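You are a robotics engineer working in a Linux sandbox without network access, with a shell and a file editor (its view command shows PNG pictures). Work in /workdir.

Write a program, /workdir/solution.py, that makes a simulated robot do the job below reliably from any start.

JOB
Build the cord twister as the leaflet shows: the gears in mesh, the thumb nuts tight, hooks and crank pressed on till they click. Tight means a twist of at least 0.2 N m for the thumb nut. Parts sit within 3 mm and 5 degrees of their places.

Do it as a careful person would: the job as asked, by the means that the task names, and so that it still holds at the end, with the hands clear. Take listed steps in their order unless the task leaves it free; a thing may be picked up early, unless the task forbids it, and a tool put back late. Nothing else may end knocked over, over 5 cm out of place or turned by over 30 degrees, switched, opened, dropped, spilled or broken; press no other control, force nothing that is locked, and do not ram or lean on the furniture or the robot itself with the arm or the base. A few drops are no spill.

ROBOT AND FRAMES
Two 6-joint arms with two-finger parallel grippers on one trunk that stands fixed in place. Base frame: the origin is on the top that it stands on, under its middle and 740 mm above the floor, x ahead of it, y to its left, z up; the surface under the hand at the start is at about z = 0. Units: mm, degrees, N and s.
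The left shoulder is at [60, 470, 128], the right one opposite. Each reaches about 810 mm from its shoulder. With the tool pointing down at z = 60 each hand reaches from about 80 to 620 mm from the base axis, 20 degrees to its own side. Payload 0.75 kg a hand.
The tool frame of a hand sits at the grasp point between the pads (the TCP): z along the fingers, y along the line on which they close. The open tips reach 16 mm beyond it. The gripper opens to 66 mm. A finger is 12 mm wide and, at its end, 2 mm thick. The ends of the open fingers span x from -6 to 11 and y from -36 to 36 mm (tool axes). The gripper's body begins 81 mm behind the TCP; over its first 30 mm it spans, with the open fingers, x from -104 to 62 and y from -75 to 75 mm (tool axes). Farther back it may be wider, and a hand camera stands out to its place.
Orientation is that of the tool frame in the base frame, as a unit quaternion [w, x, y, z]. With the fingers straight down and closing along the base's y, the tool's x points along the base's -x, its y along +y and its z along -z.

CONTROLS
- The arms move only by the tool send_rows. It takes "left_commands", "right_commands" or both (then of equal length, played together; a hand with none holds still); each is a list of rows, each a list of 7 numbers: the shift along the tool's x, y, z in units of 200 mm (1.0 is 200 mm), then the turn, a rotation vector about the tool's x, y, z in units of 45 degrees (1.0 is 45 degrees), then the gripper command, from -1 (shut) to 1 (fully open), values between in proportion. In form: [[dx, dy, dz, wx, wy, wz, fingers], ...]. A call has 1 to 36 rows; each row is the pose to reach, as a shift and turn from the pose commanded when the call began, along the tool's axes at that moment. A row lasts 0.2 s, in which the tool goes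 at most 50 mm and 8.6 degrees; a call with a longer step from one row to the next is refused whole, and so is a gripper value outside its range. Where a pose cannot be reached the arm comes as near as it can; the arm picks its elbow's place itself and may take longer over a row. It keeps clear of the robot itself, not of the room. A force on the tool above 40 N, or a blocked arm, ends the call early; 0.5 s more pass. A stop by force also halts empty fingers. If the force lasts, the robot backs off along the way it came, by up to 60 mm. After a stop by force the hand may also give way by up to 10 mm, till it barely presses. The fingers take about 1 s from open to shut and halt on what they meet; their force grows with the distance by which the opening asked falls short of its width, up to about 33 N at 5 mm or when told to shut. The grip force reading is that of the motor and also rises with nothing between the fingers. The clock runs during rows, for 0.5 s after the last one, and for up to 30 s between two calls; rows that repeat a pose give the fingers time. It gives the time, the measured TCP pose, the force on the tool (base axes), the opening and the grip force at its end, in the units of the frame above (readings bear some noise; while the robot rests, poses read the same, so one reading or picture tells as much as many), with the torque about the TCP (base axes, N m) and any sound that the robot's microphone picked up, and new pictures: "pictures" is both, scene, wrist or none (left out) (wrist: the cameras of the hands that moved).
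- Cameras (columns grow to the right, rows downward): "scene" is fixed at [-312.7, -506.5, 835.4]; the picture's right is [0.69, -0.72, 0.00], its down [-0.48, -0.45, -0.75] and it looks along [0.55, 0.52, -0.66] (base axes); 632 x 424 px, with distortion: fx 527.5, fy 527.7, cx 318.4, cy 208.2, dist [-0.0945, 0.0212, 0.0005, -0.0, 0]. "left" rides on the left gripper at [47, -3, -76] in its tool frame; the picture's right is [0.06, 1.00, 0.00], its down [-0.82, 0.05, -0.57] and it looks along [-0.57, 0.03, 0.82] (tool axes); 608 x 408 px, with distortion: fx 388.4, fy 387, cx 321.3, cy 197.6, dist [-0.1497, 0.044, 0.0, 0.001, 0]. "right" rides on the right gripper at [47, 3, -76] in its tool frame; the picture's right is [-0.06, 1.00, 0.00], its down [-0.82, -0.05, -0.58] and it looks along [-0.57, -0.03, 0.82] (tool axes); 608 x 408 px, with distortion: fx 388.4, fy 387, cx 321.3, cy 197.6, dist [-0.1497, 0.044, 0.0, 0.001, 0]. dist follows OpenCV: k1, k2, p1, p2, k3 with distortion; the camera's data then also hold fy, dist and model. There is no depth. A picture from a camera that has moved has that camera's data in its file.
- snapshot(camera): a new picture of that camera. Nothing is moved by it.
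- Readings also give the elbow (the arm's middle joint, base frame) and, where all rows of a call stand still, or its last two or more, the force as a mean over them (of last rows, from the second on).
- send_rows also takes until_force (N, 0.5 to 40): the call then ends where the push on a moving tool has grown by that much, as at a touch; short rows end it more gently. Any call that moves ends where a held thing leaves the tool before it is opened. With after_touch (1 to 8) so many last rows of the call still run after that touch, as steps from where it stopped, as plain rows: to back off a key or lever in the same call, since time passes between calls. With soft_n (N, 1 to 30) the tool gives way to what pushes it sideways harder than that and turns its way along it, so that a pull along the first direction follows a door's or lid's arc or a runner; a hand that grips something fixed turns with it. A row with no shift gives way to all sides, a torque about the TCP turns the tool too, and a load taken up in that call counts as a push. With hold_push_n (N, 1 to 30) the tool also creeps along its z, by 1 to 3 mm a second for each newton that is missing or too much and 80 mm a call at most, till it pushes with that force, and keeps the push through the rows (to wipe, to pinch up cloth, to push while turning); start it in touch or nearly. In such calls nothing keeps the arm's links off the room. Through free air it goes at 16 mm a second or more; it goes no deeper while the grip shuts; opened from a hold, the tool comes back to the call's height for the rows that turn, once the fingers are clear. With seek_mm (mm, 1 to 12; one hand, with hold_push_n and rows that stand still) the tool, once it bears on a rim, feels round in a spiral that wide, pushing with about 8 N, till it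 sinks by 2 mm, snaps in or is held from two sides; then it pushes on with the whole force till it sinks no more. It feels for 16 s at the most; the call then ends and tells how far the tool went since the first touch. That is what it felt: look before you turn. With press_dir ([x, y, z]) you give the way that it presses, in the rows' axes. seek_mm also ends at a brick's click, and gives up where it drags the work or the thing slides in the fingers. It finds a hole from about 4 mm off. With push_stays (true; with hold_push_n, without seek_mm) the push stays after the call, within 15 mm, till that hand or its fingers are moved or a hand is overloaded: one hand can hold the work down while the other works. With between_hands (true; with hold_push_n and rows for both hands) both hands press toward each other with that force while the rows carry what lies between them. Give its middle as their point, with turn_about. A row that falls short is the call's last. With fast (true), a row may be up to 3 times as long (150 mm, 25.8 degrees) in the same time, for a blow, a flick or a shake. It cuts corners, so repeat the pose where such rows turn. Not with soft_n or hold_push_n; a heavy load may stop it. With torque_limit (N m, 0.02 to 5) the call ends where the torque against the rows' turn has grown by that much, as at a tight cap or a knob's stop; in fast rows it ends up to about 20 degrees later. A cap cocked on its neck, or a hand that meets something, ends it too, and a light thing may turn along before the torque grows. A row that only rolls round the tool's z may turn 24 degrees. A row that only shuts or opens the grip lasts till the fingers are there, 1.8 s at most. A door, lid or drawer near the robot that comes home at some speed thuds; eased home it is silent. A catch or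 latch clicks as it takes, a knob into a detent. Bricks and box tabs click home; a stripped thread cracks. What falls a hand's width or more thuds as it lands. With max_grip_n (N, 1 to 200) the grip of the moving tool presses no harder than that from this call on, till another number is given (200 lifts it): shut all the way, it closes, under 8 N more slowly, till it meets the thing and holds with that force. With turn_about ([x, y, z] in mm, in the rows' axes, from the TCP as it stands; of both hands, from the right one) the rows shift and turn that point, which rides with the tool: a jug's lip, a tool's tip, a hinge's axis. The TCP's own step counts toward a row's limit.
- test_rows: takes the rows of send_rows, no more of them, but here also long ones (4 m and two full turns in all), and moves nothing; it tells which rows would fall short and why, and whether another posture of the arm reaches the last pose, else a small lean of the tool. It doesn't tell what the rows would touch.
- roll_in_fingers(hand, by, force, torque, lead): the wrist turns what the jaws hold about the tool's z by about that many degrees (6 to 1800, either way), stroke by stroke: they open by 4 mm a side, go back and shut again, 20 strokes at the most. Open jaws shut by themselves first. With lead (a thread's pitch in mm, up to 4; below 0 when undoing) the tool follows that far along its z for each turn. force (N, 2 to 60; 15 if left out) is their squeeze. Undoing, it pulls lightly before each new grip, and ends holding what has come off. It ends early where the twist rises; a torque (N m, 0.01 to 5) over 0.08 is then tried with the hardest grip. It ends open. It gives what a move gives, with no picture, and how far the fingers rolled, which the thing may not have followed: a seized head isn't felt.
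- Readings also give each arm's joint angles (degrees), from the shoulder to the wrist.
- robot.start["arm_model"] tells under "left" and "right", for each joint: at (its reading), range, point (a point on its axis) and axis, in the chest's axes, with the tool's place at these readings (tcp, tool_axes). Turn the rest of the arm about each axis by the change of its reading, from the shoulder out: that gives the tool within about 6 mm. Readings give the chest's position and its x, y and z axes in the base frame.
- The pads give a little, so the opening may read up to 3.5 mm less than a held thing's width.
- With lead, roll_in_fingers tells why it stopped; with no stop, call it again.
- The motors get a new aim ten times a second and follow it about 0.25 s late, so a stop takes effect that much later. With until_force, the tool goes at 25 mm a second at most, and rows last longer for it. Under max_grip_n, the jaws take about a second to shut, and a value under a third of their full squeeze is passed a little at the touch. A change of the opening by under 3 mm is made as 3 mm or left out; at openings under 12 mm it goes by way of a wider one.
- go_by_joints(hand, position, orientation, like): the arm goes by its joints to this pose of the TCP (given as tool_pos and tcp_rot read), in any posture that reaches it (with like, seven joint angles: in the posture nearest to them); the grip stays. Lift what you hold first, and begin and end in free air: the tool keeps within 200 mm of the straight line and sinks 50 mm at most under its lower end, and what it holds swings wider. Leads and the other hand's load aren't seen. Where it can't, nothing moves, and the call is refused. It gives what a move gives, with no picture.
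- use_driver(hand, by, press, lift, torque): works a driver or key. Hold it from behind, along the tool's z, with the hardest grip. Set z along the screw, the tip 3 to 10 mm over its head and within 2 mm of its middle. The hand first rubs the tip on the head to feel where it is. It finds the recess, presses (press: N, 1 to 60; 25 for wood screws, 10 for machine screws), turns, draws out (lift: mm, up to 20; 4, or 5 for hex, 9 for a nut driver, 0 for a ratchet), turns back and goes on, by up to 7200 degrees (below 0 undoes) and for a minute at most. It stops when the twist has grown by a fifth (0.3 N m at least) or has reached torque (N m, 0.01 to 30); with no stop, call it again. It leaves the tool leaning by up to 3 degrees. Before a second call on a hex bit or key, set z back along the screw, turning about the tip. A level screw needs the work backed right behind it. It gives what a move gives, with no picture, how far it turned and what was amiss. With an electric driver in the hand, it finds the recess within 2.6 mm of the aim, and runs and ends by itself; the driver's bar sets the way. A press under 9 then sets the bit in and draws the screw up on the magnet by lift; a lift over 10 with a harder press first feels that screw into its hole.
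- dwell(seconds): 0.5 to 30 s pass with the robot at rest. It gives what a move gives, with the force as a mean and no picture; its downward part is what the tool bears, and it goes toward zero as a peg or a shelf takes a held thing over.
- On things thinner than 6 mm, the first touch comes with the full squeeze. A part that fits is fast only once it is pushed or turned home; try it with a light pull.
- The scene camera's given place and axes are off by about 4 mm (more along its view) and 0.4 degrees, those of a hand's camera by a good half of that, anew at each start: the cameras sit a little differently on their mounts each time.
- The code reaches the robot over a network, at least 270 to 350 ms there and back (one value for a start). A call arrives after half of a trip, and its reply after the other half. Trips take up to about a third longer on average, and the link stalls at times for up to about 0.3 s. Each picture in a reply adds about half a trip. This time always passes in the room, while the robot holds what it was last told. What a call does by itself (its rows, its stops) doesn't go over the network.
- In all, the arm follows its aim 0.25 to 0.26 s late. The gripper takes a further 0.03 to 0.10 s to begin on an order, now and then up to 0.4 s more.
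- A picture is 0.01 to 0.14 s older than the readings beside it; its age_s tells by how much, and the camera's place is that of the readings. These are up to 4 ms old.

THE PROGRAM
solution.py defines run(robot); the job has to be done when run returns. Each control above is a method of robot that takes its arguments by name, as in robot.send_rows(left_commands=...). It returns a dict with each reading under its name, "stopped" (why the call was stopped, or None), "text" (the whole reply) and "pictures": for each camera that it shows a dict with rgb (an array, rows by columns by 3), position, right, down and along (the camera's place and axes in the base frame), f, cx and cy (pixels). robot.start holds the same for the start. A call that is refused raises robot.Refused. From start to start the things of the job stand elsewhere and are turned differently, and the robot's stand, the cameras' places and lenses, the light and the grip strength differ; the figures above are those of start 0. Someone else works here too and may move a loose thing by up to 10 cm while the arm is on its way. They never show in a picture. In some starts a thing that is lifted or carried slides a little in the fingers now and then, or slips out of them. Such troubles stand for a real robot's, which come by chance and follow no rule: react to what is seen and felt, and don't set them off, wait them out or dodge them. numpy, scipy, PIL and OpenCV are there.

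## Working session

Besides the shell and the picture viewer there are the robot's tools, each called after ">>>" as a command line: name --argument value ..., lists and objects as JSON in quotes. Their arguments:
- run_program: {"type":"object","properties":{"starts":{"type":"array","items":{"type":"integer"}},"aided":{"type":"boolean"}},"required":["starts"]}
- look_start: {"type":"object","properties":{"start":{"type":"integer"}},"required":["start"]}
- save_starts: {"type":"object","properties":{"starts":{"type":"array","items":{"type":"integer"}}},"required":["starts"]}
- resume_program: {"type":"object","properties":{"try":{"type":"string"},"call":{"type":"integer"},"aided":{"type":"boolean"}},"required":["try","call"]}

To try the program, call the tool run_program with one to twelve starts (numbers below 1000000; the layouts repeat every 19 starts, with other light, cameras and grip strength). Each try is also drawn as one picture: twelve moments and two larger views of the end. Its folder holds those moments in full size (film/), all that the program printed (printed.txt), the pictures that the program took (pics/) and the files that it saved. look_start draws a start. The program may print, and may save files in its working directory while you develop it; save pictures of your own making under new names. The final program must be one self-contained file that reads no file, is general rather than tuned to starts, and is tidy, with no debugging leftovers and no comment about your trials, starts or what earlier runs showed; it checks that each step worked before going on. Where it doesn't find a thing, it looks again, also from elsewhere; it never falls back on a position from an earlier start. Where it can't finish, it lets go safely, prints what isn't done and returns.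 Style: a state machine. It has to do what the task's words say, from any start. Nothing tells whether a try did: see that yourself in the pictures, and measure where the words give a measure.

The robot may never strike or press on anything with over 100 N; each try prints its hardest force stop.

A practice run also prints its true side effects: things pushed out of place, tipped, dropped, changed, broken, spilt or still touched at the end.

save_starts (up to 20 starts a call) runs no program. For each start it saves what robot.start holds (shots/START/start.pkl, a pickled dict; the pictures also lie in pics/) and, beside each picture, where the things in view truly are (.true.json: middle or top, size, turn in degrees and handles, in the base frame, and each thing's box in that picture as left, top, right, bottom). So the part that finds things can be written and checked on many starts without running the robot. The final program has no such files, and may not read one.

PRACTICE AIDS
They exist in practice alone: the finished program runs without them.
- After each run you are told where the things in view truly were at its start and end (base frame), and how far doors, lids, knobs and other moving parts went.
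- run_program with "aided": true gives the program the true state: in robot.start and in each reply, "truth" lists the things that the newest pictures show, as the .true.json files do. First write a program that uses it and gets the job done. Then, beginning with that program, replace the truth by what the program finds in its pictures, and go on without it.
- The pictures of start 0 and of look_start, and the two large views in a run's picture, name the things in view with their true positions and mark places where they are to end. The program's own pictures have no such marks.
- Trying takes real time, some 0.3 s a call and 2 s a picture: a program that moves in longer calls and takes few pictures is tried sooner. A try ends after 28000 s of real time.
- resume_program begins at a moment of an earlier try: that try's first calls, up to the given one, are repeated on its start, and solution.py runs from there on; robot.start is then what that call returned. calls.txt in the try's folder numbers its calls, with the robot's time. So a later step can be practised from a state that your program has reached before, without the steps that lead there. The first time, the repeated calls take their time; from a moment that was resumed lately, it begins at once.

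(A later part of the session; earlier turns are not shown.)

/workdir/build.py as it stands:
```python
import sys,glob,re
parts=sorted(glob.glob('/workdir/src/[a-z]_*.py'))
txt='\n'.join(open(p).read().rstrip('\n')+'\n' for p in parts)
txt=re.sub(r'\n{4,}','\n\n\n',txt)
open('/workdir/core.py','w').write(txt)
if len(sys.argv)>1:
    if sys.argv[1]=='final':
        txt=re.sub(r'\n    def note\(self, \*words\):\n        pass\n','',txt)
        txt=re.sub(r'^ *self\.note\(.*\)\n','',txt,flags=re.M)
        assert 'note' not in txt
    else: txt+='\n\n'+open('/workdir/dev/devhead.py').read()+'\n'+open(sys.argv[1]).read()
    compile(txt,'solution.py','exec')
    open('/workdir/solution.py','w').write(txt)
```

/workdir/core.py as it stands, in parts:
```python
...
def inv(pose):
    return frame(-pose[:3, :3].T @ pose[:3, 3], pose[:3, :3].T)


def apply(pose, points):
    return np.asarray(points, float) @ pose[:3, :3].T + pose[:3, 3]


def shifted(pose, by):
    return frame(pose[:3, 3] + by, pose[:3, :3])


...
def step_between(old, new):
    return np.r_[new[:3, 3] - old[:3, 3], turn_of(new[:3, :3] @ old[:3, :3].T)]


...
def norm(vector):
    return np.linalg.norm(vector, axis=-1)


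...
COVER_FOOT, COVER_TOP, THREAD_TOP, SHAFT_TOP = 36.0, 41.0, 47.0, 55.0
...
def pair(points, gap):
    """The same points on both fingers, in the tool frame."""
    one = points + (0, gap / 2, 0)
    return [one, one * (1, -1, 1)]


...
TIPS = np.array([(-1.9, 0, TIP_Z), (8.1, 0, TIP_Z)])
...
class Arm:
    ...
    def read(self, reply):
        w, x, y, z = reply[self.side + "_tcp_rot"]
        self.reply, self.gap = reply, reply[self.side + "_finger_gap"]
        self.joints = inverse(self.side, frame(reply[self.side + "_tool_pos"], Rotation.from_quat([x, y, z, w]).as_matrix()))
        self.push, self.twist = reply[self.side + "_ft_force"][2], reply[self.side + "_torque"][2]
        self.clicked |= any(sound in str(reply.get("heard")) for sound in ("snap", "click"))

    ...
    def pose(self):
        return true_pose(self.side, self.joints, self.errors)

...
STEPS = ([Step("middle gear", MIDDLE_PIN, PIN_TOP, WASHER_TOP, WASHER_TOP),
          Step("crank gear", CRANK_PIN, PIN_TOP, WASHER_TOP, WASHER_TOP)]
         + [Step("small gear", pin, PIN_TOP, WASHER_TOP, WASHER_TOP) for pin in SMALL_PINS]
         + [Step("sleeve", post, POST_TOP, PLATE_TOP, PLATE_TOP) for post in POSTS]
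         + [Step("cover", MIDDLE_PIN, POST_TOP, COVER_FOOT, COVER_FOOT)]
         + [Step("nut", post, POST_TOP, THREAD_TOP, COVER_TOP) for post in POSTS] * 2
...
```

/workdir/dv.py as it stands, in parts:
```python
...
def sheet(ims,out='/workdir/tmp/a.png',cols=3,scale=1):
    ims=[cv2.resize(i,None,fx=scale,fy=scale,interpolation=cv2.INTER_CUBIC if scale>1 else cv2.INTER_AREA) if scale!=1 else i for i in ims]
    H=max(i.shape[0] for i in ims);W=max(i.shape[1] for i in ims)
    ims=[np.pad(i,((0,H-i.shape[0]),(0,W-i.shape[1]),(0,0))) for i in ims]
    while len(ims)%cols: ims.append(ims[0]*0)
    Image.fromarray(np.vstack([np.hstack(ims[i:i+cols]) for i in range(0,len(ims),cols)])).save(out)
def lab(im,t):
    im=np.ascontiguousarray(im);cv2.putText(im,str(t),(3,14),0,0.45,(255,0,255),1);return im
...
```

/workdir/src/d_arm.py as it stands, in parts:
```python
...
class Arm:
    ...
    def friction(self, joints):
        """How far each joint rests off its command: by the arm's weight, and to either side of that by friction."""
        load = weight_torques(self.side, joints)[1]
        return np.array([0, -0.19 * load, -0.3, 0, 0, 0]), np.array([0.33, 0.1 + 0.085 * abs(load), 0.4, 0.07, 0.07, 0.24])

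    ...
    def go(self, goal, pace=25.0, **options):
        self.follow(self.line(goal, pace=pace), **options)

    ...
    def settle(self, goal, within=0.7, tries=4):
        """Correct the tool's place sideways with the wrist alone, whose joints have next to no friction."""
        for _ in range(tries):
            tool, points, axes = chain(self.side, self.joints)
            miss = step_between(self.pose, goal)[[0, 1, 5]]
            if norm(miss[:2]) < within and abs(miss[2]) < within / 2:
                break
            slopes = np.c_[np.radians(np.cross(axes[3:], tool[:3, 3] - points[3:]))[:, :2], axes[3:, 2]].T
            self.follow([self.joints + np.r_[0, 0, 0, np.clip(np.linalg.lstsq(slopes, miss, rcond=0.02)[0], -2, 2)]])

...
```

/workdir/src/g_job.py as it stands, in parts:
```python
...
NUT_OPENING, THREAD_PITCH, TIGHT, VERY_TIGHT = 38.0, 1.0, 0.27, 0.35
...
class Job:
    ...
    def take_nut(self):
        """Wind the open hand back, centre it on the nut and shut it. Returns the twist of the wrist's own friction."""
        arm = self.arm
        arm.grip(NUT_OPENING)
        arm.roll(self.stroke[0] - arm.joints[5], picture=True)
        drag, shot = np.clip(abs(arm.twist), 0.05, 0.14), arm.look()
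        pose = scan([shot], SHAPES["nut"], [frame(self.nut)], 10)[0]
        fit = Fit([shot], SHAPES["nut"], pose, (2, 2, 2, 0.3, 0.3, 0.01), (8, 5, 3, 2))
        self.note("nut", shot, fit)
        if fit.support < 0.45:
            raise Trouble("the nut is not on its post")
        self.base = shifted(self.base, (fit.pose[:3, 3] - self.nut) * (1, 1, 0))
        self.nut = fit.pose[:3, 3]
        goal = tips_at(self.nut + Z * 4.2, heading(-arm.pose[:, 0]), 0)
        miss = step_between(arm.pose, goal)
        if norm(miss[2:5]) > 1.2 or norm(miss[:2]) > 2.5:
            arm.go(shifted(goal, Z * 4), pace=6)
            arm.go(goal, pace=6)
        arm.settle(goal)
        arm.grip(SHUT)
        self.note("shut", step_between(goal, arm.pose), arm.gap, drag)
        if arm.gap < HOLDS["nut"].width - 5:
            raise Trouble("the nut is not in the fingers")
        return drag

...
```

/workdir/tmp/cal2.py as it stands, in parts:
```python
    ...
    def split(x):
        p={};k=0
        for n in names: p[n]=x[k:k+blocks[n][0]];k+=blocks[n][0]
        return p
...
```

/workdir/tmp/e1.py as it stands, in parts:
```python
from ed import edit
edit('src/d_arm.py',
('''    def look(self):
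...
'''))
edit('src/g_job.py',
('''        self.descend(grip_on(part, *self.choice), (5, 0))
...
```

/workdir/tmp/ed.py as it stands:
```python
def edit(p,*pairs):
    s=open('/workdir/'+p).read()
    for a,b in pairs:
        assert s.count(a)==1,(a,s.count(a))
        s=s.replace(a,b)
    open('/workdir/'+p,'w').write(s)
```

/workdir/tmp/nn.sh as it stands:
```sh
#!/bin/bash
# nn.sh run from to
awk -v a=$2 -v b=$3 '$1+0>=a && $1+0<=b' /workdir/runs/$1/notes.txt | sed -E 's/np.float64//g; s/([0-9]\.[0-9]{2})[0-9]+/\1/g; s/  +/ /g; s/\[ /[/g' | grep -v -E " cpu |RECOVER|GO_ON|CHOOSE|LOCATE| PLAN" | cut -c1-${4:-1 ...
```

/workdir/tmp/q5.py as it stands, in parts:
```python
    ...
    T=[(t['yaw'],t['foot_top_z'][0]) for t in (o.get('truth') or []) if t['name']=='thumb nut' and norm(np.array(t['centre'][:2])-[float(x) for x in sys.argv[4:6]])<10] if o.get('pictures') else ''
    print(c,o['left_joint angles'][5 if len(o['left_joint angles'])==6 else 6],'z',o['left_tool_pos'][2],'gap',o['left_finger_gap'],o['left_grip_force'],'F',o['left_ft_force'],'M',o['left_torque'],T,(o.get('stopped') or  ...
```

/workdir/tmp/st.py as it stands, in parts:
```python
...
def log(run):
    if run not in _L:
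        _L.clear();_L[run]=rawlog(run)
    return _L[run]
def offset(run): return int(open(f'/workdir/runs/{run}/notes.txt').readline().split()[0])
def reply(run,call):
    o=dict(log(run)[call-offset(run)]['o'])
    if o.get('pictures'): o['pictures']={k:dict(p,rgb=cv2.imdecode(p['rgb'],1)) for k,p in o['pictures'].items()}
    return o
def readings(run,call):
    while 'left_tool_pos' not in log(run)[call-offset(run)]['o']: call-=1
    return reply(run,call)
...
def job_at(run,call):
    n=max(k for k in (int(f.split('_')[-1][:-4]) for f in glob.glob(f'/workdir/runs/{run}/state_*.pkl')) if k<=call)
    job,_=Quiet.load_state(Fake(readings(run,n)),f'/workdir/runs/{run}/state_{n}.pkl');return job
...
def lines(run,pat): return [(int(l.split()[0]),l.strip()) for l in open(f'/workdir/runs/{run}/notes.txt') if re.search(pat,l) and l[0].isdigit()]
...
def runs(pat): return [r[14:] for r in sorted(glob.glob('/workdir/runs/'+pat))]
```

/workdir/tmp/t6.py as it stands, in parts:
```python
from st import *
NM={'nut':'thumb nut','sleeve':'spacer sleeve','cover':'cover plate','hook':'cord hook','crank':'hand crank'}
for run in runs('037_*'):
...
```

```bash
cd /workdir && cat > tmp/q6.py <<'E'
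from st import *
run='038_start79'
for c in [*range(544,550),*range(613,620),*range(651,659)]:
    e=log(run)[c];o=e['o'];r=np.array(e['args']['left_commands'])
    print(c,len(r),r[-1,:3]*200,r[-1,3:6]*45,np.array(o['left_tool_pos']),np.array(o['left_joint angles'])[[0,1,3,4,5,6]])
# z miss statistics at shut
for run in runs('03[58]_*'):
    z=[float(re.findall(r'[-\d.]+(?:e-?\d+)?',l.split('[')[1])[2]) for c,l in lines(run,' shut ')]
    if z: print(run,len(z),np.percentile(z,[0,10,50,90,100]))
E
PYTHONPATH=$PYTHONPATH:.:tmp python3 tmp/q6.py
```

```text
544 3 [0. 0. 0.] [  0.     0.   -30.08] [330.6  90.4  83.6] [ 53.8  25.3  82.2   1.8  73.  165.1]
545 4 [-0.37  5.05 17.4 ] [ 0.09 -0.24  0.59] [329.5  91.3  69.6] [ 53.9  25.9  84.2   1.7  70.4 165.4]
546 3 [-1.48 -5.17  7.09] [-0.25 -0.3  -0.08] [328.8  91.2  62.5] [ 53.9  26.6  84.4   1.9  69.9 164.8]
547 2 [-0.36 -1.32 -0.  ] [ 0.38 -0.1  -0.69] [329.5  93.5  58.3] [ 53.8  27.1  84.4   1.6  70.1 165.4]
548 2 [ 1.8   1.11 -0.02] [-0.32  0.52  0.67] [329.8  91.5  58.1] [ 53.8  27.1  84.4   1.8  69.7 165. ]
549 2 [0. 0. 0.] [0. 0. 0.] [329.9  91.5  58.2] [ 53.7  27.1  84.4   2.   69.7 164.8]
613 3 [0. 0. 0.] [  0.     0.   -29.84] [330.   91.8  84.2] [ 53.7  25.5  81.9   1.8  73.9 164.3]
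614 4 [ 1.13  4.29 18.01] [0.41 0.43 0.59] [330.9  91.9  69.3] [ 53.8  25.7  84.4   1.5  69.9 164.6]
615 3 [-0.37  1.52  6.93] [-0.45 -0.59  0.56] [328.3  92.3  61.4] [ 54.   26.5  84.7   1.7  69.8 164.6]
616 2 [ 0.75 -1.46 -0.01] [0.42 0.21 0.13] [327.9  92.4  60.7] [ 54.   26.7  84.7   1.7  69.8 164.5]
617 2 [ 1.1  -1.36 -0.01] [ 0.39  0.32 -0.59] [330.2  91.2  58.2] [ 54.   27.   84.6   1.4  69.2 164.6]
618 2 [-1.37  0.37 -0.  ] [-0.11 -0.39 -0.13] [329.3  92.5  58.6] [ 54.   27.   84.6   1.3  69.7 164.7]
619 2 [0. 0. 0.] [0. 0. 0.] [329.5  92.3  58.5] [ 54.1  27.   84.6   0.9  69.6 165. ]
651 3 [0. 0. 0.] [  0.     0.   -30.17] [330.2  93.3  83.7] [ 53.7  25.   82.8   1.7  73.1 164.7]
652 4 [ 2.57  5.28 17.41] [ 0.23 -0.01  0.62] [331.5  90.8  70.3] [ 53.7  26.   83.8   1.7  70.5 164.9]
653 3 [-1.49  1.14  7.93] [-0.12 -0.5   0.62] [329.1  91.5  58.3] [ 53.9  27.1  84.4   1.6  69.7 164.6]
654 2 [ 0.05 -0.71 -0.  ] [ 0.2   0.02 -0.84] [329.   91.5  58.3] [ 54.   27.1  84.4   1.4  69.7 165.2]
655 2 [ 0.07 -0.81 -0.  ] [ 0.23  0.02 -0.01] [329.   91.5  58.3] [ 54.   27.1  84.4   1.4  69.7 165.3]
656 2 [ 0.08 -0.8  -0.  ] [0.23 0.02 0.05] [329.   91.5  58.3] [ 54.1  27.1  84.4   1.3  69.7 165.4]
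657 2 [ 0.06 -0.81 -0.  ] [0.23 0.02 0.62] [329.   91.5  58.4] [ 54.1  27.1  84.4   1.2  69.7 165.3]
658 2 [0. 0. 0.] [0. 0. 0.] [330.1  91.3  58.5] [ 54.2  27.1  84.4   0.9  69.5 165.2]
035_start34 27 [-2.03 -1.8  -0.71  0.23  0.94]
035_start39 29 [-3.   -2.37 -0.75  0.34  0.8 ]
035_start40 27 [-2.85 -2.23 -0.38  0.7   1.5 ]
035_start41 8 [-1.08 -1.    0.07  0.56  0.64]
035_start43 31 [-3.27 -2.82 -0.61  0.45  1.34]
035_start44 29 [-3.41 -2.85 -1.01  0.06  1.65]
035_start45 16 [-2.9  -1.96 -0.8   0.83  1.24]
035_start48 37 [-3.6  -2.34 -0.6   0.88  2.32]
035_start50 29 [-3.26 -1.86 -1.01  0.51  1.39]
035_start55 27 [-3.4  -2.68 -0.71  1.27  2.86]
038_start76 29 [-3.76 -2.8  -1.16  0.98  1.76]
038_start79 33 [-4.19 -3.36 -1.29  0.72  1.06]
038_start80 29 [-4.72 -2.9  -1.36  0.56  1.89]
038_start82 27 [-4.74 -2.41 -0.66  0.73  2.73]
038_start84 27 [-2.51 -1.49 -0.7  -0.12  1.49]
038_start85 27 [-2.97 -1.68 -0.39  0.33  1.09]
038_start87 27 [-3.48 -2.27 -0.87  0.56  1.08]
038_start89 27 [-4.68 -2.45 -0.98  0.    0.59]
038_start90 29 [-4.52 -2.83 -0.96  0.6   1.14]
038_start92 27 [-2.   -1.73 -0.67  0.51  0.8 ]
038_start93 31 [-3.61 -3.29 -1.28  0.38  1.72]
038_start94 27 [-2.83 -2.23 -0.94  0.74  2.78]
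```

```bash
cd /workdir && cat > tmp/q7.py <<'E'
from st import *
rows=[]
for run in runs('03[458]_*'):
    if offset(run): continue
    sh=lines(run,' shut ');Lg=log(run)
    for c,l in lines(run,' twists '):
        c0,s=[x for x in sh if x[0]<c][-1]
        miss=np.array(s.split('[')[1].split(']')[0].split(),float);gap=float(s.split(']')[1].split()[0])
        tw=np.array(l.split('[')[1].split(']')[0].split(),float)
        P=np.array(Lg[c0]['o']['left_tool_pos'][:2])
        def yaw(rng):
            for k in rng:
                if k>=len(Lg): return None
                o=Lg[k]['o']
                for t in (o.get('truth') or []) if o.get('pictures') else []:
                    if t['name']=='thumb nut' and norm(np.array(t['centre'][:2])-P)<25 and 40<t['centre'][2]<56: return t['yaw']
        a,b=yaw(range(c0,c0-12,-1)),yaw(range(c,c+12))
        if a is None or b is None: continue
        fz=np.mean([Lg[k]['o']['left_ft_force'][2] for k in range(c0,c+1)])
        rows.append((miss[2],gap,(a-b+180)%360-180,tw.max(),len(tw),fz,run,c))
rows.sort(key=lambda r:-r[2])
for r in rows[:30]: print('z %.1f gap %.1f turned %.0f max %.2f n %d fz %.1f %s %d'%r)
R=np.array([r[:6] for r in rows]);print(len(R))
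for lo,hi in ((-9,-3.5),(-3.5,-3),(-3,-2.5),(-2.5,-2),(-2,-1),(-1,0),(0,9)):
    m=(R[:,0]>=lo)&(R[:,0]<hi);print(lo,hi,m.sum(),(R[m,2]>25).sum(),'fail',(R[m,3]<0.27).sum())
E
PYTHONPATH=$PYTHONPATH:.:tmp python3 tmp/q7.py
```

```text
z -4.2 gap 24.7 turned 59 max 0.09 n 16 fz 2.6 038_start79 564
z -4.7 gap 23.1 turned 57 max 0.14 n 16 fz 2.0 038_start80 563
z -3.8 gap 24.7 turned 56 max 0.11 n 16 fz 1.2 038_start79 634
z -3.3 gap 24.9 turned 54 max 0.12 n 16 fz 1.5 035_start50 470
z -3.8 gap 23.7 turned 52 max 0.18 n 16 fz 3.8 038_start76 448
z -2.2 gap 24.1 turned 50 max 0.07 n 16 fz 2.8 035_start48 594
z -4.3 gap 24.3 turned 49 max 0.10 n 16 fz 1.7 038_start90 360
z -2.8 gap 24.4 turned 48 max 0.09 n 16 fz 2.4 035_start43 458
z -3.0 gap 23.0 turned 47 max 0.22 n 16 fz 1.2 035_start39 442
z -2.5 gap 24.5 turned 46 max 0.13 n 16 fz 2.1 035_start48 679
z -2.4 gap 24.8 turned 45 max 0.07 n 16 fz 1.1 035_start48 334
z -2.2 gap 24.8 turned 45 max 0.16 n 16 fz 0.9 035_start48 628
z -3.0 gap 24.6 turned 44 max 0.15 n 16 fz 1.3 035_start43 620
z -3.4 gap 24.9 turned 44 max 0.13 n 16 fz 3.4 038_start93 585
z -2.3 gap 24.8 turned 43 max 0.12 n 16 fz 3.3 035_start48 730
z -3.3 gap 24.9 turned 42 max 0.11 n 16 fz 2.8 038_start93 621
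z -2.8 gap 24.8 turned 36 max 0.29 n 16 fz 2.2 035_start43 659
z -3.4 gap 24.7 turned 36 max 0.07 n 16 fz 2.0 035_start44 433
z -3.0 gap 23.8 turned 22 max 0.33 n 16 fz 1.2 034_start35 537
z -1.5 gap 23.3 turned 13 max 0.40 n 6 fz 0.7 038_start76 333
z -2.7 gap 23.4 turned 12 max 0.40 n 6 fz 3.1 038_start79 435
z -1.2 gap 24.4 turned 11 max 0.39 n 13 fz 2.7 035_start50 600
z -2.8 gap 24.0 turned 10 max 0.42 n 6 fz 2.2 034_start32 457
z -0.8 gap 24.1 turned 10 max 0.40 n 13 fz -0.6 034_start37 382
z -0.5 gap 23.4 turned 10 max 0.35 n 4 fz 2.2 035_start55 451
z -1.5 gap 24.2 turned 10 max 0.33 n 16 fz 3.0 038_start93 425
z -2.7 gap 23.2 turned 9 max 0.32 n 16 fz 1.1 034_start27 503
z -1.6 gap 25.1 turned 9 max 0.41 n 11 fz 1.9 034_start30 306
z -1.3 gap 22.9 turned 9 max 0.35 n 4 fz 2.0 034_start35 495
z -1.0 gap 23.1 turned 8 max 0.51 n 5 fz 2.8 034_start35 320
185
-9 -3.5 7 5 fail 5
-3.5 -3 11 4 fail 4
-3 -2.5 23 4 fail 3
-2.5 -2 26 5 fail 5
-2 -1 48 0 fail 0
-1 0 57 0 fail 0
0 9 13 0 fail 1
```

```bash
cd /workdir && cat > tmp/q8.py <<'E'
from st import *
S=collections.defaultdict(list)
for run in runs('03[458]_*'):
    if offset(run): continue
    L=[l.strip() for l in open(f'/workdir/runs/{run}/notes.txt')]
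    for i,l in enumerate(L):
        w=l.split()
        if len(w)>3 and w[1]=='INSERT':
            k=i+1
            while k<len(L) and not re.match(r'\d+ [A-Z]',L[k]): k+=1
            B=L[i+1:k];kind=STEPS[int(w[2])].kind
            over=[b for b in B if ' over ' in b]
            if not over: continue
            ov=np.array(over[0].split('[')[1].split(']')[0].split(),float)
            S[kind].append((any('TROUBLE' in b for b in B),any('wiggle' in b for b in B),*ov[:3],run,w[0]))
for kind,v in S.items():
    A=np.array([x[:5] for x in v],float);print(kind,len(v),'fail',A[:,0].sum(),'wiggled',A[:,1].sum(),'| over z<-2:',(A[:,4]<-2).sum(),'of them wiggled',A[A[:,4]<-2,1].sum(),'failed',A[A[:,4]<-2,0].sum())
E
PYTHONPATH=$PYTHONPATH:.:tmp python3 tmp/q8.py
```

```text
middle gear 32 fail 0.0 wiggled 0.0 | over z<-2: 1 of them wiggled 0.0 failed 0.0
crank gear 32 fail 0.0 wiggled 0.0 | over z<-2: 2 of them wiggled 0.0 failed 0.0
small gear 96 fail 0.0 wiggled 4.0 | over z<-2: 7 of them wiggled 0.0 failed 0.0
sleeve 97 fail 2.0 wiggled 42.0 | over z<-2: 15 of them wiggled 11.0 failed 0.0
cover 33 fail 2.0 wiggled 21.0 | over z<-2: 4 of them wiggled 4.0 failed 0.0
nut 102 fail 14.0 wiggled 30.0 | over z<-2: 24 of them wiggled 9.0 failed 7.0
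hook 81 fail 5.0 wiggled 9.0 | over z<-2: 18 of them wiggled 3.0 failed 2.0
crank 29 fail 6.0 wiggled 12.0 | over z<-2: 3 of them wiggled 2.0 failed 1.0
```

```bash
cd /workdir && cat > tmp/q9.py <<'E'
from st import *
run='038_start94'
j=job_at(run,757);a=j.arm
for c in range(758,769):
    o=readings(run,c);a.read(dict(o,pictures={}))
    T=[t for t in (reply(run,c).get('truth') or []) if t['name']=='hand crank']
    tips=apply(a.pose,np.vstack(pair(TIPS,a.gap)))
    print(c,a.pose[:3,3],'tipz',tips[:,2],'gap',a.gap,o['left_ft_force'],o['left_torque'],[(t['centre'],t['yaw'],t['tilt']) for t in T])
print(j.part.middle,j.part.pose)
sheet([lab(reply(run,c)['pictures']['left']['rgb'][::-1,::-1].copy(),c) for c in (757,759,769)],cols=3,scale=0.8)
E
PYTHONPATH=$PYTHONPATH:.:tmp python3 tmp/q9.py
```

```text
758 [290.46 333.38  55.13] tipz [46.06 38.44 46.11 38.49] gap 29.7 [2.1, 0.1, 3.4] [0.0, 0.13, -0.05] []
759 [287.59 332.51  27.28] tipz [18.38 10.71 18.33 10.65] gap 29.7 [2.4, -0.5, 3.1] [0.0, 0.11, -0.04] []
760 [287.48 331.35  22.87] tipz [13.98  6.34 13.77  6.13] gap 29.7 [-3.3, 0.2, 2.4] [-0.04, 0.18, 0.03] []
761 [284.62 331.73  18.07] tipz [9.13 1.45 9.17 1.49] gap 29.7 [0.2, -1.5, 1.9] [0.08, 0.0, 0.0] []
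762 [284.91 332.    17.46] tipz [8.6  0.91 8.51 0.82] gap 29.9 [-2.4, 0.2, 7.4] [0.07, 0.26, -0.04] []
763 [285.01 332.03  17.46] tipz [8.71 1.02 8.42 0.73] gap 30.4 [-0.1, 1.6, 13.2] [0.0, 0.52, -0.11] []
764 [285.01 331.95  17.64] tipz [9.11 1.41 8.46 0.75] gap 30.8 [-4.9, 2.2, 22.8] [0.2, 0.57, -0.02] []
765 [285.12 331.86  17.66] tipz [9.18 1.5  8.34 0.66] gap 31.3 [-4.7, 4.7, 25.8] [-0.05, 0.94, -0.14] []
766 [280.28 334.53  17.6 ] tipz [8.96 1.27 8.47 0.78] gap 19.3 [-1.1, 1.4, 0.2] [0.0, -0.14, 0.06] []
767 [280.59 334.64  17.8 ] tipz [9.33 1.63 8.52 0.82] gap 33.1 [1.3, -0.9, -0.3] [-0.06, 0.0, 0.06] []
768 [281.85 335.38  63.4 ] tipz [54.76 47.09 54.16 46.49] gap 33.4 [-1.5, -0.1, -4.4] [0.01, -0.14, 0.06] []
[264.11 323.44   7.53] [[  0.86  -0.03   0.51 240.05]
 [ -0.51   0.01   0.86 310.86]
 [ -0.03  -1.    -0.01   8.14]
 [  0.     0.     0.     1.  ]]
```

View /workdir/tmp/a.png

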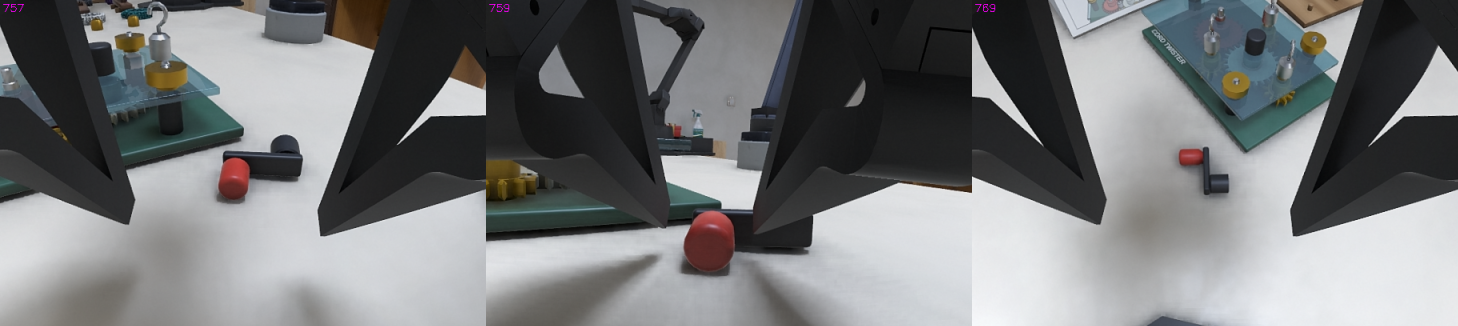

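```bash
cd /workdir && cat > tmp/q10.py <<'E'
from st import *
cnt=collections.defaultdict(list)
for run in runs('03[58]_*'):
    if offset(run): continue
    N={};S=[]
    for l in open(f'/workdir/runs/{run}/notes.txt'):
        w=l.split()
        if w and w[0].isdigit():
            if w[1].isupper() and w[1]!='TROUBLE': S.append((int(w[0]),w[1],w[4] if len(w)>5 else ''))
            else: N.setdefault(int(w[0]),w[1])
    for c,e in enumerate(log(run)):
        o=e['o']
        if 'left_ft_force' not in o: continue
        F=max(norm(np.array(o[s+'_ft_force'])) for s in('left','right'))
        if F>17 and N.get(c)!='push':
            s=[x for x in S if x[0]<c][-1];cnt[(s[1],s[2],N.get(c,'-'))].append((round(F),run[9:],c))
for k,v in sorted(cnt.items()): print(k,len(v),sorted(v)[::-1][:4])
E
PYTHONPATH=$PYTHONPATH:.:tmp python3 tmp/q10.py
```

```text
('GRASP', 'cover', '-') 3 [(19, '55', 241), (18, '90', 216), (18, '41', 223)]
('GRASP', 'cover', 'hold') 1 [(18, '90', 225)]
('GRASP', 'cover', 'relook') 3 [(19, '55', 240), (19, '39', 236), (17, '43', 256)]
('GRASP', 'crank', '-') 2 [(27, '94', 765), (23, '94', 764)]
('GRASP', 'crank', 'gripped') 1 [(19, '43', 886)]
('GRASP', 'hook', '-') 7 [(21, '43', 712), (20, '87', 678), (19, '89', 689), (18, '93', 787)]
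('GRASP', 'hook', 'gripped') 2 [(32, '43', 713), (17, '89', 690)]
('GRASP', 'nut', '-') 3 [(19, '55', 457), (17, '93', 430), (17, '76', 246)]
('GRASP', 'nut', 'gripped') 1 [(17, '90', 508)]
('GRASP', 'nut', 'relook') 2 [(19, '90', 501), (17, '55', 458)]
('INSERT', 'cover', 'down') 4 [(29, '34', 243), (23, '84', 237), (23, '34', 263), (19, '94', 231)]
('INSERT', 'hook', 'wiggle') 1 [(17, '55', 650)]
('INSERT', 'nut', 'wiggle') 1 [(18, '55', 374)]
('INSERT', 'sleeve', 'down') 16 [(26, '41', 173), (23, '87', 162), (23, '39', 157), (21, '90', 206)]
('INSERT', 'sleeve', 'wiggle') 1 [(18, '39', 195)]
('INSERT', 'small', 'down') 2 [(20, '39', 134), (17, '34', 144)]
('LOCATE', 'hook', 'relook') 2 [(18, '55', 609), (17, '93', 719)]
('PUT_DOWN', 'hook', '-') 3 [(30, '79', 810), (22, '84', 592), (20, '94', 632)]
```

```bash
cd /workdir && cat > tmp/e2.py <<'E'
from ed import edit
edit('src/d_arm.py',
('''        """Correct the tool's place sideways with the wrist alone, whose joints have next to no friction."""
        for _ in range(tries):''','''        """Correct the tool's place sideways with the wrist alone, whose joints have next to no friction."""
        touch = self.push + 6
        for _ in range(tries):'''),
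("            if norm(miss[:2]) < within and abs(miss[2]) < within / 2:\n","            if (norm(miss[:2]) < within and abs(miss[2]) < within / 2) or self.push > touch:\n"))
edit('src/g_job.py',
('''        miss = step_between(arm.pose, goal)
        if norm(miss[2:5]) > 1.2 or norm(miss[:2]) > 2.5:
            arm.go(shifted(goal, Z * 4), pace=6)
            arm.go(goal, pace=6)
        arm.settle(goal)
''','''        for _ in range(4):
            miss = step_between(arm.pose, goal)
            if norm(miss[2:5]) > 1.2 or norm(miss[:2]) > 2.5:
                arm.go(shifted(goal, Z * 4), pace=6)
                arm.go(goal, pace=6)
            arm.settle(goal)
            if (goal - arm.pose)[2, 3] < 2 + max(0, self.built[self.step].pose[2, 3] - COVER_TOP - THREAD_PITCH):
                break
'''),
('''        """Wind the open hand back, centre it on the nut and shut it. Returns the twist of the wrist's own friction."""
''','''        """Wind the open hand back, centre it on the nut, clear of the cover, and shut it. Returns the wrist's drag."""
'''))
E
PYTHONPATH=$PYTHONPATH:.:tmp python3 tmp/e2.py && python3 build.py; for r in 76 87 82; do bash tmp/nn.sh 038_start$r 0 2000 130 | grep -B4 -A4 TROUBLE | grep -v -E "wiggle|twists|nut|--" | head -46; echo; done
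```

```text
62 base 0.95 n409 [-0.12 0.26 0.25 0.12 -0.06 0.01] n008
62 built middle gear 0.74 n163 [-0.64 -0.68 2.54 0.18 0.13 -0.04] 
62 choice left [285, 0] 38 True
63 relook crank gear 0.00 [159.87 178.95 20.94] moved [7.86 3.57 0. ] tilt 0.3 n009
63 TROUBLE Trouble the crank gear is not where it was 
64 SEEK 1 left crank gear t=250
67 found [(array([126.92, 234.48, 21.4 ]), (0.95))]
67 choice left [285, 0] 38 True
68 relook crank gear 0.89 [127.47 234.77 20.49] moved [0.56 0.29 -0.92] tilt 0.1 n010
433 shut [0.79 -1.9 -3.76 -0.1 -0.15 0.05] 23.7 0.05
451 base 0.78 n327 [-0.38 0.1 -0.49 -0.02 0.09 0.07] n071
636 choice left [180, -35, 0, 0] 30 False
637 relook hook 0.46 [55.93 90.11 5.34] moved [1.81 1.85 -1.4 ] tilt 92.9 n087
637 GRASP 15 left hook t=1455
639 relook hook 0.70 [54.82 87.93 3.71] moved [-1.11 -2.18 -1.64] tilt 89.9 n088
639 TROUBLE Trouble the hook has moved 
640 SEEK 15 left hook t=1468
646 found [(array([54.24, 89.05, 6.02]), (0.70))]
646 choice left [180, -35, 0, 0] 30 False
647 relook hook 0.71 [53.86 89.09 5.68] moved [-0.38 0.04 -0.35] tilt 91.5 n089
692 relook hook 0.58 [284.14 -63.41 14.08] moved [-0.43 -0.02 0.87] tilt 86.3 n101
692 GRASP 16 left hook t=1626
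694 relook hook 0.44 [283.93 -62.52 11.26] moved [-0.22 0.89 -2.82] tilt 86.2 n102
699 gripped 3.0 [-0.1 0.43 -5.65 -0.21 0.97 0.25]
699 TROUBLE Trouble the hook is not in the fingers 
701 SEEK 16 left hook t=1643
704 found [(array([298.06, -56.56, 5.86]), (0.40))]
705 choice right [180, 0, 0, 0] 30 False
706 relook hook 0.76 [298.67 -56.92 6.31] moved [0.61 -0.36 0.45] tilt 89.7 n103

639 hold 0.67 n122 [-0.11 -0.16 0.17 3.1 -0.1 -0.2 ] gap 14.8 n088
642 put [183.39 -30.92 8.09] [-1.61 -0.92 -2.51 0.02 -0.11 0.28]
645 choice left [180, (50.0)] 30 True
646 relook hook 0.00 [197.35 -42.04 8.09] moved [13.96 -11.12 0. ] tilt 90.0 n089
646 TROUBLE Trouble the hook is not where it was 
647 SEEK 16 left hook t=1454
650 found [(array([212.23, 45.92, 7.8 ]), (0.69))]
651 choice right [0, 0, 0, 0] 30 False
652 relook hook 0.68 [212.69 46.74 6.03] moved [0.45 0.82 -1.77] tilt 91.2 n090
696 TROUBLE Trouble the hook does not go on 
697 PUT_DOWN 16 left hook t=1584
698 hold 0.74 n122 [0.09 0.02 0.12 0.28 0.52 0.05] gap 14.6 n099
701 put [259.69 318.26 8.03] [-0.31 -1.74 -0.32 -0.89 -0.03 0.4 ]
703 choice left [180, (50.0)] 30 True
731 TROUBLE Trouble the hook does not go on 
732 CARRY 16 left hook t=1659
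733 hold 0.66 n95 [0.1 0.02 -0.06 -0.04 0.16 0.09] gap 14.6 n107
733 base 0.81 n123 [0.46 -0.24 -0.66 -0.06 -0.07 -0.08] n108
733 INSERT 16 left hook t=1661
746 base 0.81 n408 [0.2 0.01 -0.52 -0.06 0.07 -0.06] n109
746 built hook 0.67 n83 [-0.03 -0.03 -0.44 0.29 0.02 -171.05] 
747 choice right [180, 0, 0, 0] 30 False
748 relook hook 0.35 [530.97 -222.26 4.45] moved [19.62 -11.97 -0.5 ] tilt 87.3 n110
748 TROUBLE Trouble the hook is not where it was 
749 SEEK 17 right hook t=1696
752 found [(array([516.67, -213.76, 7.77]), (0.66))]
752 choice right [0, 0, 0, 0] 30 False
753 relook hook 0.74 [517.77 -213.74 5.92] moved [1.1 0.02 -1.85] tilt 90.7 n111

560 CHECK 14 left t=1308
562 base 0.75 n337 [-0.49 1.07 -0.33 -0.05 -0.03 -0.05] n078
563 choice right [0, 0, 3.5, -20] 30 False
563 TROUBLE Trouble the hook cannot be looked at 
563 SEEK 15 right hook t=1326
566 found [(array([460.22, 45.85, 6.83]), (0.66))]
567 choice right [0, 0, 3.5, -20] 23 False
567 TROUBLE Trouble the hook cannot be looked at 
567 SEEK 15 right hook t=1351
570 found [(array([460.11, 45.77, 6.78]), (0.65))]
570 choice left [180, 20, 2.5, 0] 21 False
571 relook hook 0.60 [460.13 45.61 6.64] moved [0.02 -0.16 -0.14] tilt 89.0 n079
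726 relook crank 0.75 [185.96 -25.88 8.08] moved [-0.69 1.24 0.9 ] tilt 89.7 n117
730 gripped 14.4 [-0.54 0.11 -0.85 0.17 -0.11 0.21]
731 hold 0.86 n42 [-0.18 0.16 0.14 0.14 -0.54 -0.64] gap 14.1 n118
731 CARRY 18 left crank t=1762
731 TROUBLE OutOfReach the left arm cannot bend that way 
732 CARRY 18 left crank t=1764
732 TROUBLE OutOfReach the left arm cannot bend that way 
733 CARRY 18 left crank t=1766
733 TROUBLE OutOfReach the left arm cannot bend that way 
733 PUT_DOWN 18 left crank t=1766
733 TROUBLE OutOfReach the left arm cannot bend that way 
733 CARRY 18 left crank t=1766
733 TROUBLE OutOfReach the left arm cannot bend that way 
733 CARRY 18 left crank t=1766
733 TROUBLE OutOfReach the left arm cannot bend that way 
```

```bash
cd /workdir && bash tmp/nn.sh 038_start87 670 745 130 | grep -v -E "wiggle" | head -60; bash tmp/nn.sh 038_start76 685 700 130
```

```text
670 relook hook 0.64 [180.58 -33.43 6.82] moved [-3.22 -2.75 -1.12] tilt 89.7 n094
670 GRASP 16 left hook t=1527
672 relook hook 0.69 [181.5 -32.56 8.46] moved [0.92 0.86 1.64] tilt 90.0 n095
679 gripped 14.6 [-2.65 -1.11 -0.06 0.68 -2.13 -0.36]
680 hold 0.68 n108 [0.64 0.09 -0.85 -1.21 0.48 3.36] gap 14.6 n096
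680 CARRY 16 left hook t=1544
682 hold 0.61 n102 [0.34 -0.14 -0.48 1.52 0.18 -1.11] gap 14.6 n097
682 base 0.72 n102 [0.41 -0.18 -0.65 -0.01 0.02 -0.08] n098
682 INSERT 16 left hook t=1557
687 over [-0.13 0.34 0.44 -0.34 -0.85 0.16]
688 down 48.0 54.38 [2.39 -1.41] 6.7
696 TROUBLE Trouble the hook does not go on 
697 PUT_DOWN 16 left hook t=1584
698 hold 0.74 n122 [0.09 0.02 0.12 0.28 0.52 0.05] gap 14.6 n099
701 put [259.69 318.26 8.03] [-0.31 -1.74 -0.32 -0.89 -0.03 0.4 ]
703 choice left [180, (50.0)] 30 True
704 relook hook 0.66 [258.8 315.75 5.61] moved [-0.89 -2.51 -2.42] tilt 90.8 n100
704 GRASP 16 left hook t=1604
706 relook hook 0.73 [260.38 317.89 7.33] moved [1.58 2.14 1.73] tilt 90.3 n101
713 gripped 14.8 [-0.65 -1.33 -0.61 0.31 -0.06 -0.05]
714 hold 0.67 n98 [-0.5 0.13 -0. -1.96 -0.21 2.96] gap 14.6 n102
714 CARRY 16 left hook t=1621
716 hold 0.67 n98 [0.2 0.04 -0.34 -1.65 -0.28 1.94] gap 14.6 n103
716 base 0.82 n144 [0.1 -0.48 -0.74 -0.07 -0.07 0.06] n104
717 hold 0.64 n94 [-0.13 -0.1 0.16 0.04 -0.07 0.34] gap 14.6 n105
717 base 0.69 n81 [0.33 -0.03 -0.4 -0.01 0.04 0.01] n106
717 INSERT 16 left hook t=1632
722 over [-0.14 -0.2 1.3 0.48 -0.93 -0.08]
723 down 48.0 54.45 [1.81 0.28] 9.4
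731 TROUBLE Trouble the hook does not go on 
732 CARRY 16 left hook t=1659
733 hold 0.66 n95 [0.1 0.02 -0.06 -0.04 0.16 0.09] gap 14.6 n107
733 base 0.81 n123 [0.46 -0.24 -0.66 -0.06 -0.07 -0.08] n108
733 INSERT 16 left hook t=1661
736 over [0. -0.02 0.12 -0.06 0.1 -0.02]
737 down 48.0 48.09 [-0.09 0.03] 2.4
738 down 44.5 46.79 [0.24 -0.12] 5.6
739 push 7 [0.21 -0.18 -0.24] 11.7 False
740 push 10 [0.41 -0.1 -0.43] 13.1 False
741 push 13 [0.31 -0.31 -0.52] 16.1 False
742 push 16 [0.03 -0.31 -1.52] 17.9 True
745 CHECK 16 left hook t=1677
685 push 10 [0.14 -0.7 -0.26] 11.4 False
686 push 13 [0.03 -0.19 -1.45] 14.9 True
689 CHECK 15 left hook t=1612
690 base 0.75 n339 [0.46 -0.05 -0.5 0.04 0.01 0.14] n099
690 built hook 0.79 n98 [-0.82 0.14 0.1 -0.07 0.03 -5.22] 
690 choice left [180, (60.64)] 30 True
691 relook hook 0.66 [284.57 -63.39 13.21] moved [-12.17 -1.69 4.75] tilt 86.3 n100
691 choice left [180, (46.32)] 30 True
692 relook hook 0.58 [284.14 -63.41 14.08] moved [-0.43 -0.02 0.87] tilt 86.3 n101
692 GRASP 16 left hook t=1626
694 relook hook 0.44 [283.93 -62.52 11.26] moved [-0.22 0.89 -2.82] tilt 86.2 n102
699 gripped 3.0 [-0.1 0.43 -5.65 -0.21 0.97 0.25]
699 TROUBLE Trouble the hook is not in the fingers 
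```

```bash
cd /workdir && cat > tmp/q11.py <<'E'
from st import *
for run in runs('03[1-58]_*'):
    if offset(run): continue
    try: L=lines(run,'TROUBLE.*(left the tool|slipped out)')
    except Exception: continue
    for c,l in L:
        S=[x for x in lines(run,r'^\d+ [A-Z_]+ \d') if x[0]<c];g=[x for x in lines(run,' gripped ') if x[0]<c][-1][0]
        o=readings(run,c);og=readings(run,g);side=S[-1][1].split()[3];j=job_at(run,c)
        p=np.array(o[side+'_tool_pos']);print(run,S[-1][1].split()[1:5],l.split()[3:7],'dt %.1f'%(o['time']-og['time']),'from',np.round(og[side+'_tool_pos']),'at',p.round(),'in base',apply(inv(j.base),p).round())
E
PYTHONPATH=$PYTHONPATH:.:tmp python3 tmp/q11.py; cat src/e_things.py | sed -n 1,157p
```

```text
034_start27 ['CARRY', '10', 'left', 'nut'] ['stopped', 'in', 'row', '5'] dt 4.2 from [124. 123.  17.] at [124. 122. 126.] in base [   6. -166.  126.]
035_start41 ['CARRY', '10', 'left', 'nut'] ['stopped', 'in', 'row', '4'] dt 4.1 from [388. 257.  17.] at [386. 256. 121.] in base [-104.  125.  121.]
035_start45 ['CARRY', '9', 'left', 'nut'] ['stopped', 'in', 'row', '10'] dt 5.1 from [310. 286.  20.] at [304. 183. 121.] in base [-90.  -8. 121.]
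035_start48 ['GRASP', '16', 'left', 'hook'] ['stopped', 'in', 'row', '5'] dt 2.2 from [195. -28.  20.] at [196. -30.  61.] in base [-116.  -96.   61.]
038_start84 ['PUT_DOWN', '16', 'right', 'hook'] ['stopped', 'in', 'row', '30'] dt 19.4 from [133.  -1.  16.] at [216.  10.  49.] in base [133. -70.  49.]

# ---------------------------------------------------------------------------
# Finding things
# ---------------------------------------------------------------------------


def standing(period=1.0, step=1.0):
    return [flat((0, 0, 0), yaw) for yaw in np.arange(0, period, step)]


def lying(anchor, height, rolls=(0,), step=15, tilt=90):
    """Poses of a part on its side that has its point anchor so high over the origin."""
    return [flat((0, 0, height), yaw) @ frame(rotation=turn(Y * tilt)) @ flat((0, 0, 0), roll) @ frame(-np.array(anchor))
            for yaw in range(0, 360, step) for roll in rolls]


# How a kind of thing is given away by a patch of a tint (its size, height and fill), the poses in which it may
# rest about that patch, and how much of its outline has to be seen from far and from near.
Look = collections.namedtuple("Look", "tint size height fill poses far near", defaults=(None, None, None))
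LOOKS = {
    "peg board": Look("wood", 40, 8, 0.3, standing(360, 4), 0.55),
    "roll": Look("wood", 12, 40, 0.45, standing(), 0.4),
    "cover": Look("knob", 5, 15, 0.35, standing(360, 3), 0.6, 0.55),
    "crank gear": Look("red", 14, 9, 0.5, standing(15, 3.75), 0.55, 0.55),
    "crank": Look("red", 4, 9, 0.3, lying((29.9, 0, 35), 8.5, (90, -90), 10), 0.5, 0.5),
    "small gear": Look("yellow", 7, 9, 0.35, standing(30, 7.5), 0.55, 0.55),
    "nut": Look("yellow", 7, 8, 0.35, standing(), 0.67, 0.58),
    "sleeve": Look("dark", 5, 12, 0.35, standing(), 0.68, 0.52),
    "middle gear": Look("busy", 20, 8, 0.1, standing(15, 3.75), 0.43, 0.45),
    "hook": Look("steel", 6, 8, 0.2, lying((0, 0, 12), 8) + lying((0, 0, 12), 8.7, tilt=104), 0.38, 0.4),
}
FALLEN = {"crank gear": lying((0, 0, 8), 24, (7.5,), 10, 131), "small gear": lying((0, 0, 10), 14.5, (15,), tilt=112),
          "sleeve": lying((0, 0, 12.5), 8)[:12],
          "nut": lying((0, 0, 8.5), 12) + lying((0, 0, 13), 0, step=360, tilt=180)}
TABLE = np.stack(np.meshgrid(np.arange(-40, 680, 2.0), np.arange(-440, 700, 2.0), [0.0], indexing="ij"), -1)[:, :, 0]


class Thing:
    def __init__(self, kind, pose, score=0.0):
        self.kind, self.pose, self.score = kind, pose, score

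    @property
    def solids(self):
        return [solid.moved(self.pose) for solid in SHAPES[self.kind]]

    @property
    def middle(self):
        return apply(self.pose, middle_of(self.kind))


def corners_of(solids):
    return np.vstack([solid.corners for solid in solids])


def middle_of(kind):
    corners = corners_of(SHAPES[kind])
    return (corners.min(0) + corners.max(0)) / 2


def spread_of(pose, doubts, about=(0, 0, 0)):
    """Doubts along and about outer axes through a point of a thing, as a covariance in the thing's own axes."""
    axes = np.kron(np.eye(2), pose[:3, :3].T)
    axes[:3, 3:] = np.radians(np.cross(about, pose[:3, :3]).T)
    return axes @ np.diag(np.array(doubts, float) ** 2) @ axes.T


def patches(views, look, aside=None):
    """The places at which the views agree on a patch of the tint, the strongest first."""
    places, amount, seen = TABLE + Z * look.height, np.zeros(TABLE.shape[:2], np.float32), 0.0
    for index, view in enumerate(views):
        pixels = view.pixels(places)
        weight = view.clear(pixels) * np.float32(np.clip((520 - norm(places - view.eye)) / 200, 0, 1))
        if aside:
            weight *= ~view.lookup(aside[index], pixels)
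        amount, seen = amount + weight * view.lookup(tint(view, look.tint), pixels), seen + weight
    share = amount / np.maximum(seen, 0.1)
    amount = cv2.GaussianBlur(share, (0, 0), look.size / 2)
    if look.tint == "steel":
        amount -= 1.5 * cv2.GaussianBlur(share, (0, 0), 2 * look.size)
    peaks = (amount == cv2.dilate(amount, np.ones((9, 9)))) & (amount > look.fill)
    found = []
    for place in TABLE[peaks][np.argsort(-amount[peaks])]:
        if all(norm(place - other) > max(10, look.size) for other in found):
            found.append(place)
    return found


def best_views(views, points, count, aside=None):
    """The views that show some points best."""
    ranked = []
    for index, view in enumerate(views):
        pixels = view.pixels(points)
        shown = (view.clear(pixels) & ~view.lookup(aside[index], pixels) if aside else view.clear(pixels)).mean()
        distance = norm(points.mean(0) - view.eye)
        if shown > 0.45 and distance < 500:
            ranked.append((shown ** 3 / (distance + 100), view))
    return [view for _, view in sorted(ranked, key=lambda entry: -entry[0])[:count]]


def varied(poses, count):
    """The first so many poses, and after them the first that points in each other direction."""
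    chosen = poses[:count]
    for pose in poses[count:]:
        if all(pose[:3, 2] @ other[:3, 2] < 0.5 for other in chosen):
            chosen.append(pose)
    return chosen


def sheen(pose, views):
    """How much of the body of a hook at this pose looks like steel."""
    shown = [tint(view, "steel")[view.covered([HOOK_BODY[0].moved(pose)]) & (view.hidden == 0)] for view in views]
    return sum(map(np.sum, shown)) / (sum(map(len, shown)) + 150)


def search(kind, views, poses, reach, spread, tries, others=(), axes=(X, Y)):
    """The best fit of a thing from some poses, each slid by up to reach mm. A hook's body is found before its loop."""

    def fits(solids, starts):
        return [Fit(views, solids, start, spread(start), (5, 3, 2), others) for start in starts]

    if kind == "hook":
        bodies = fits(HOOK_BODY, varied(scan(views, HOOK_BODY, poses, reach, others, axes), tries))
        bodies = varied([fit.pose for fit in sorted(bodies, key=lambda fit: -fit.merit)], tries // 2 + 1)
        if sheen(bodies[0], views) < 0.3:
            return fits(SHAPES[kind], bodies[:1])[0]
        rolls = [body @ flat((0, 0, 0), roll) for body in bodies for roll in range(0, 360, 20)]
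        pose = best_of(fits(SHAPES[kind], varied(scan(views, SHAPES[kind], rolls, 1.5, others, axes), tries))).pose
        across = unit(np.cross(pose[:3, 2], Z) if axes[1] is Y else axes[1])
        poses, reach = [nudged(pose, np.r_[0, 0, 0, across * angle]) for angle in range(-9, 10, 3)], 2.5
    return best_of(fits(SHAPES[kind], varied(scan(views, SHAPES[kind], poses, reach, others, axes), tries)))


def identify(kind, views, poses, reach, others=()):
    """The thing of this kind that best explains the views, from some poses slid by up to reach mm."""

    def spread(pose):
        lean = 0.5 if plumb(pose) else 6
        return spread_of(pose, (3, 3, 1.5, lean, lean, 5), HOLDS[kind].point if kind in HOLDS else (0, 0, 0))

    thing = Thing(kind, search(kind, views, poses, reach, spread, 3 if kind == "hook" else 1, others).pose)
    thing.score = support_of(thing, views, others)
    return thing


def refitted(thing, view, others):
    """The thing as one more view has it, if it has hardly turned."""
    pose, lean = scan([view], SHAPES[thing.kind], [thing.pose], 5, others, view.camera[:3, :2].T)[0], 0.5 if plumb(thing.pose) else 2
    spread = spread_of(pose, (2, 2, 2, lean, lean, 2), HOLDS[thing.kind].point)
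    return Thing(thing.kind, Fit([view], SHAPES[thing.kind], pose, spread, (5, 3, 2), others).pose)


def support_of(thing, views, others):
    """How much of a thing's outline is seen; the views that show most of it count most."""
    fits = [Fit([view], SHAPES[thing.kind], thing.pose, (1, 1, 1, 0.5, 0.5, 0.5), (3, 2), others) for view in views]
    return sum(fit.support * fit.count for fit in fits) / (sum(fit.count for fit in fits) + 1)
```

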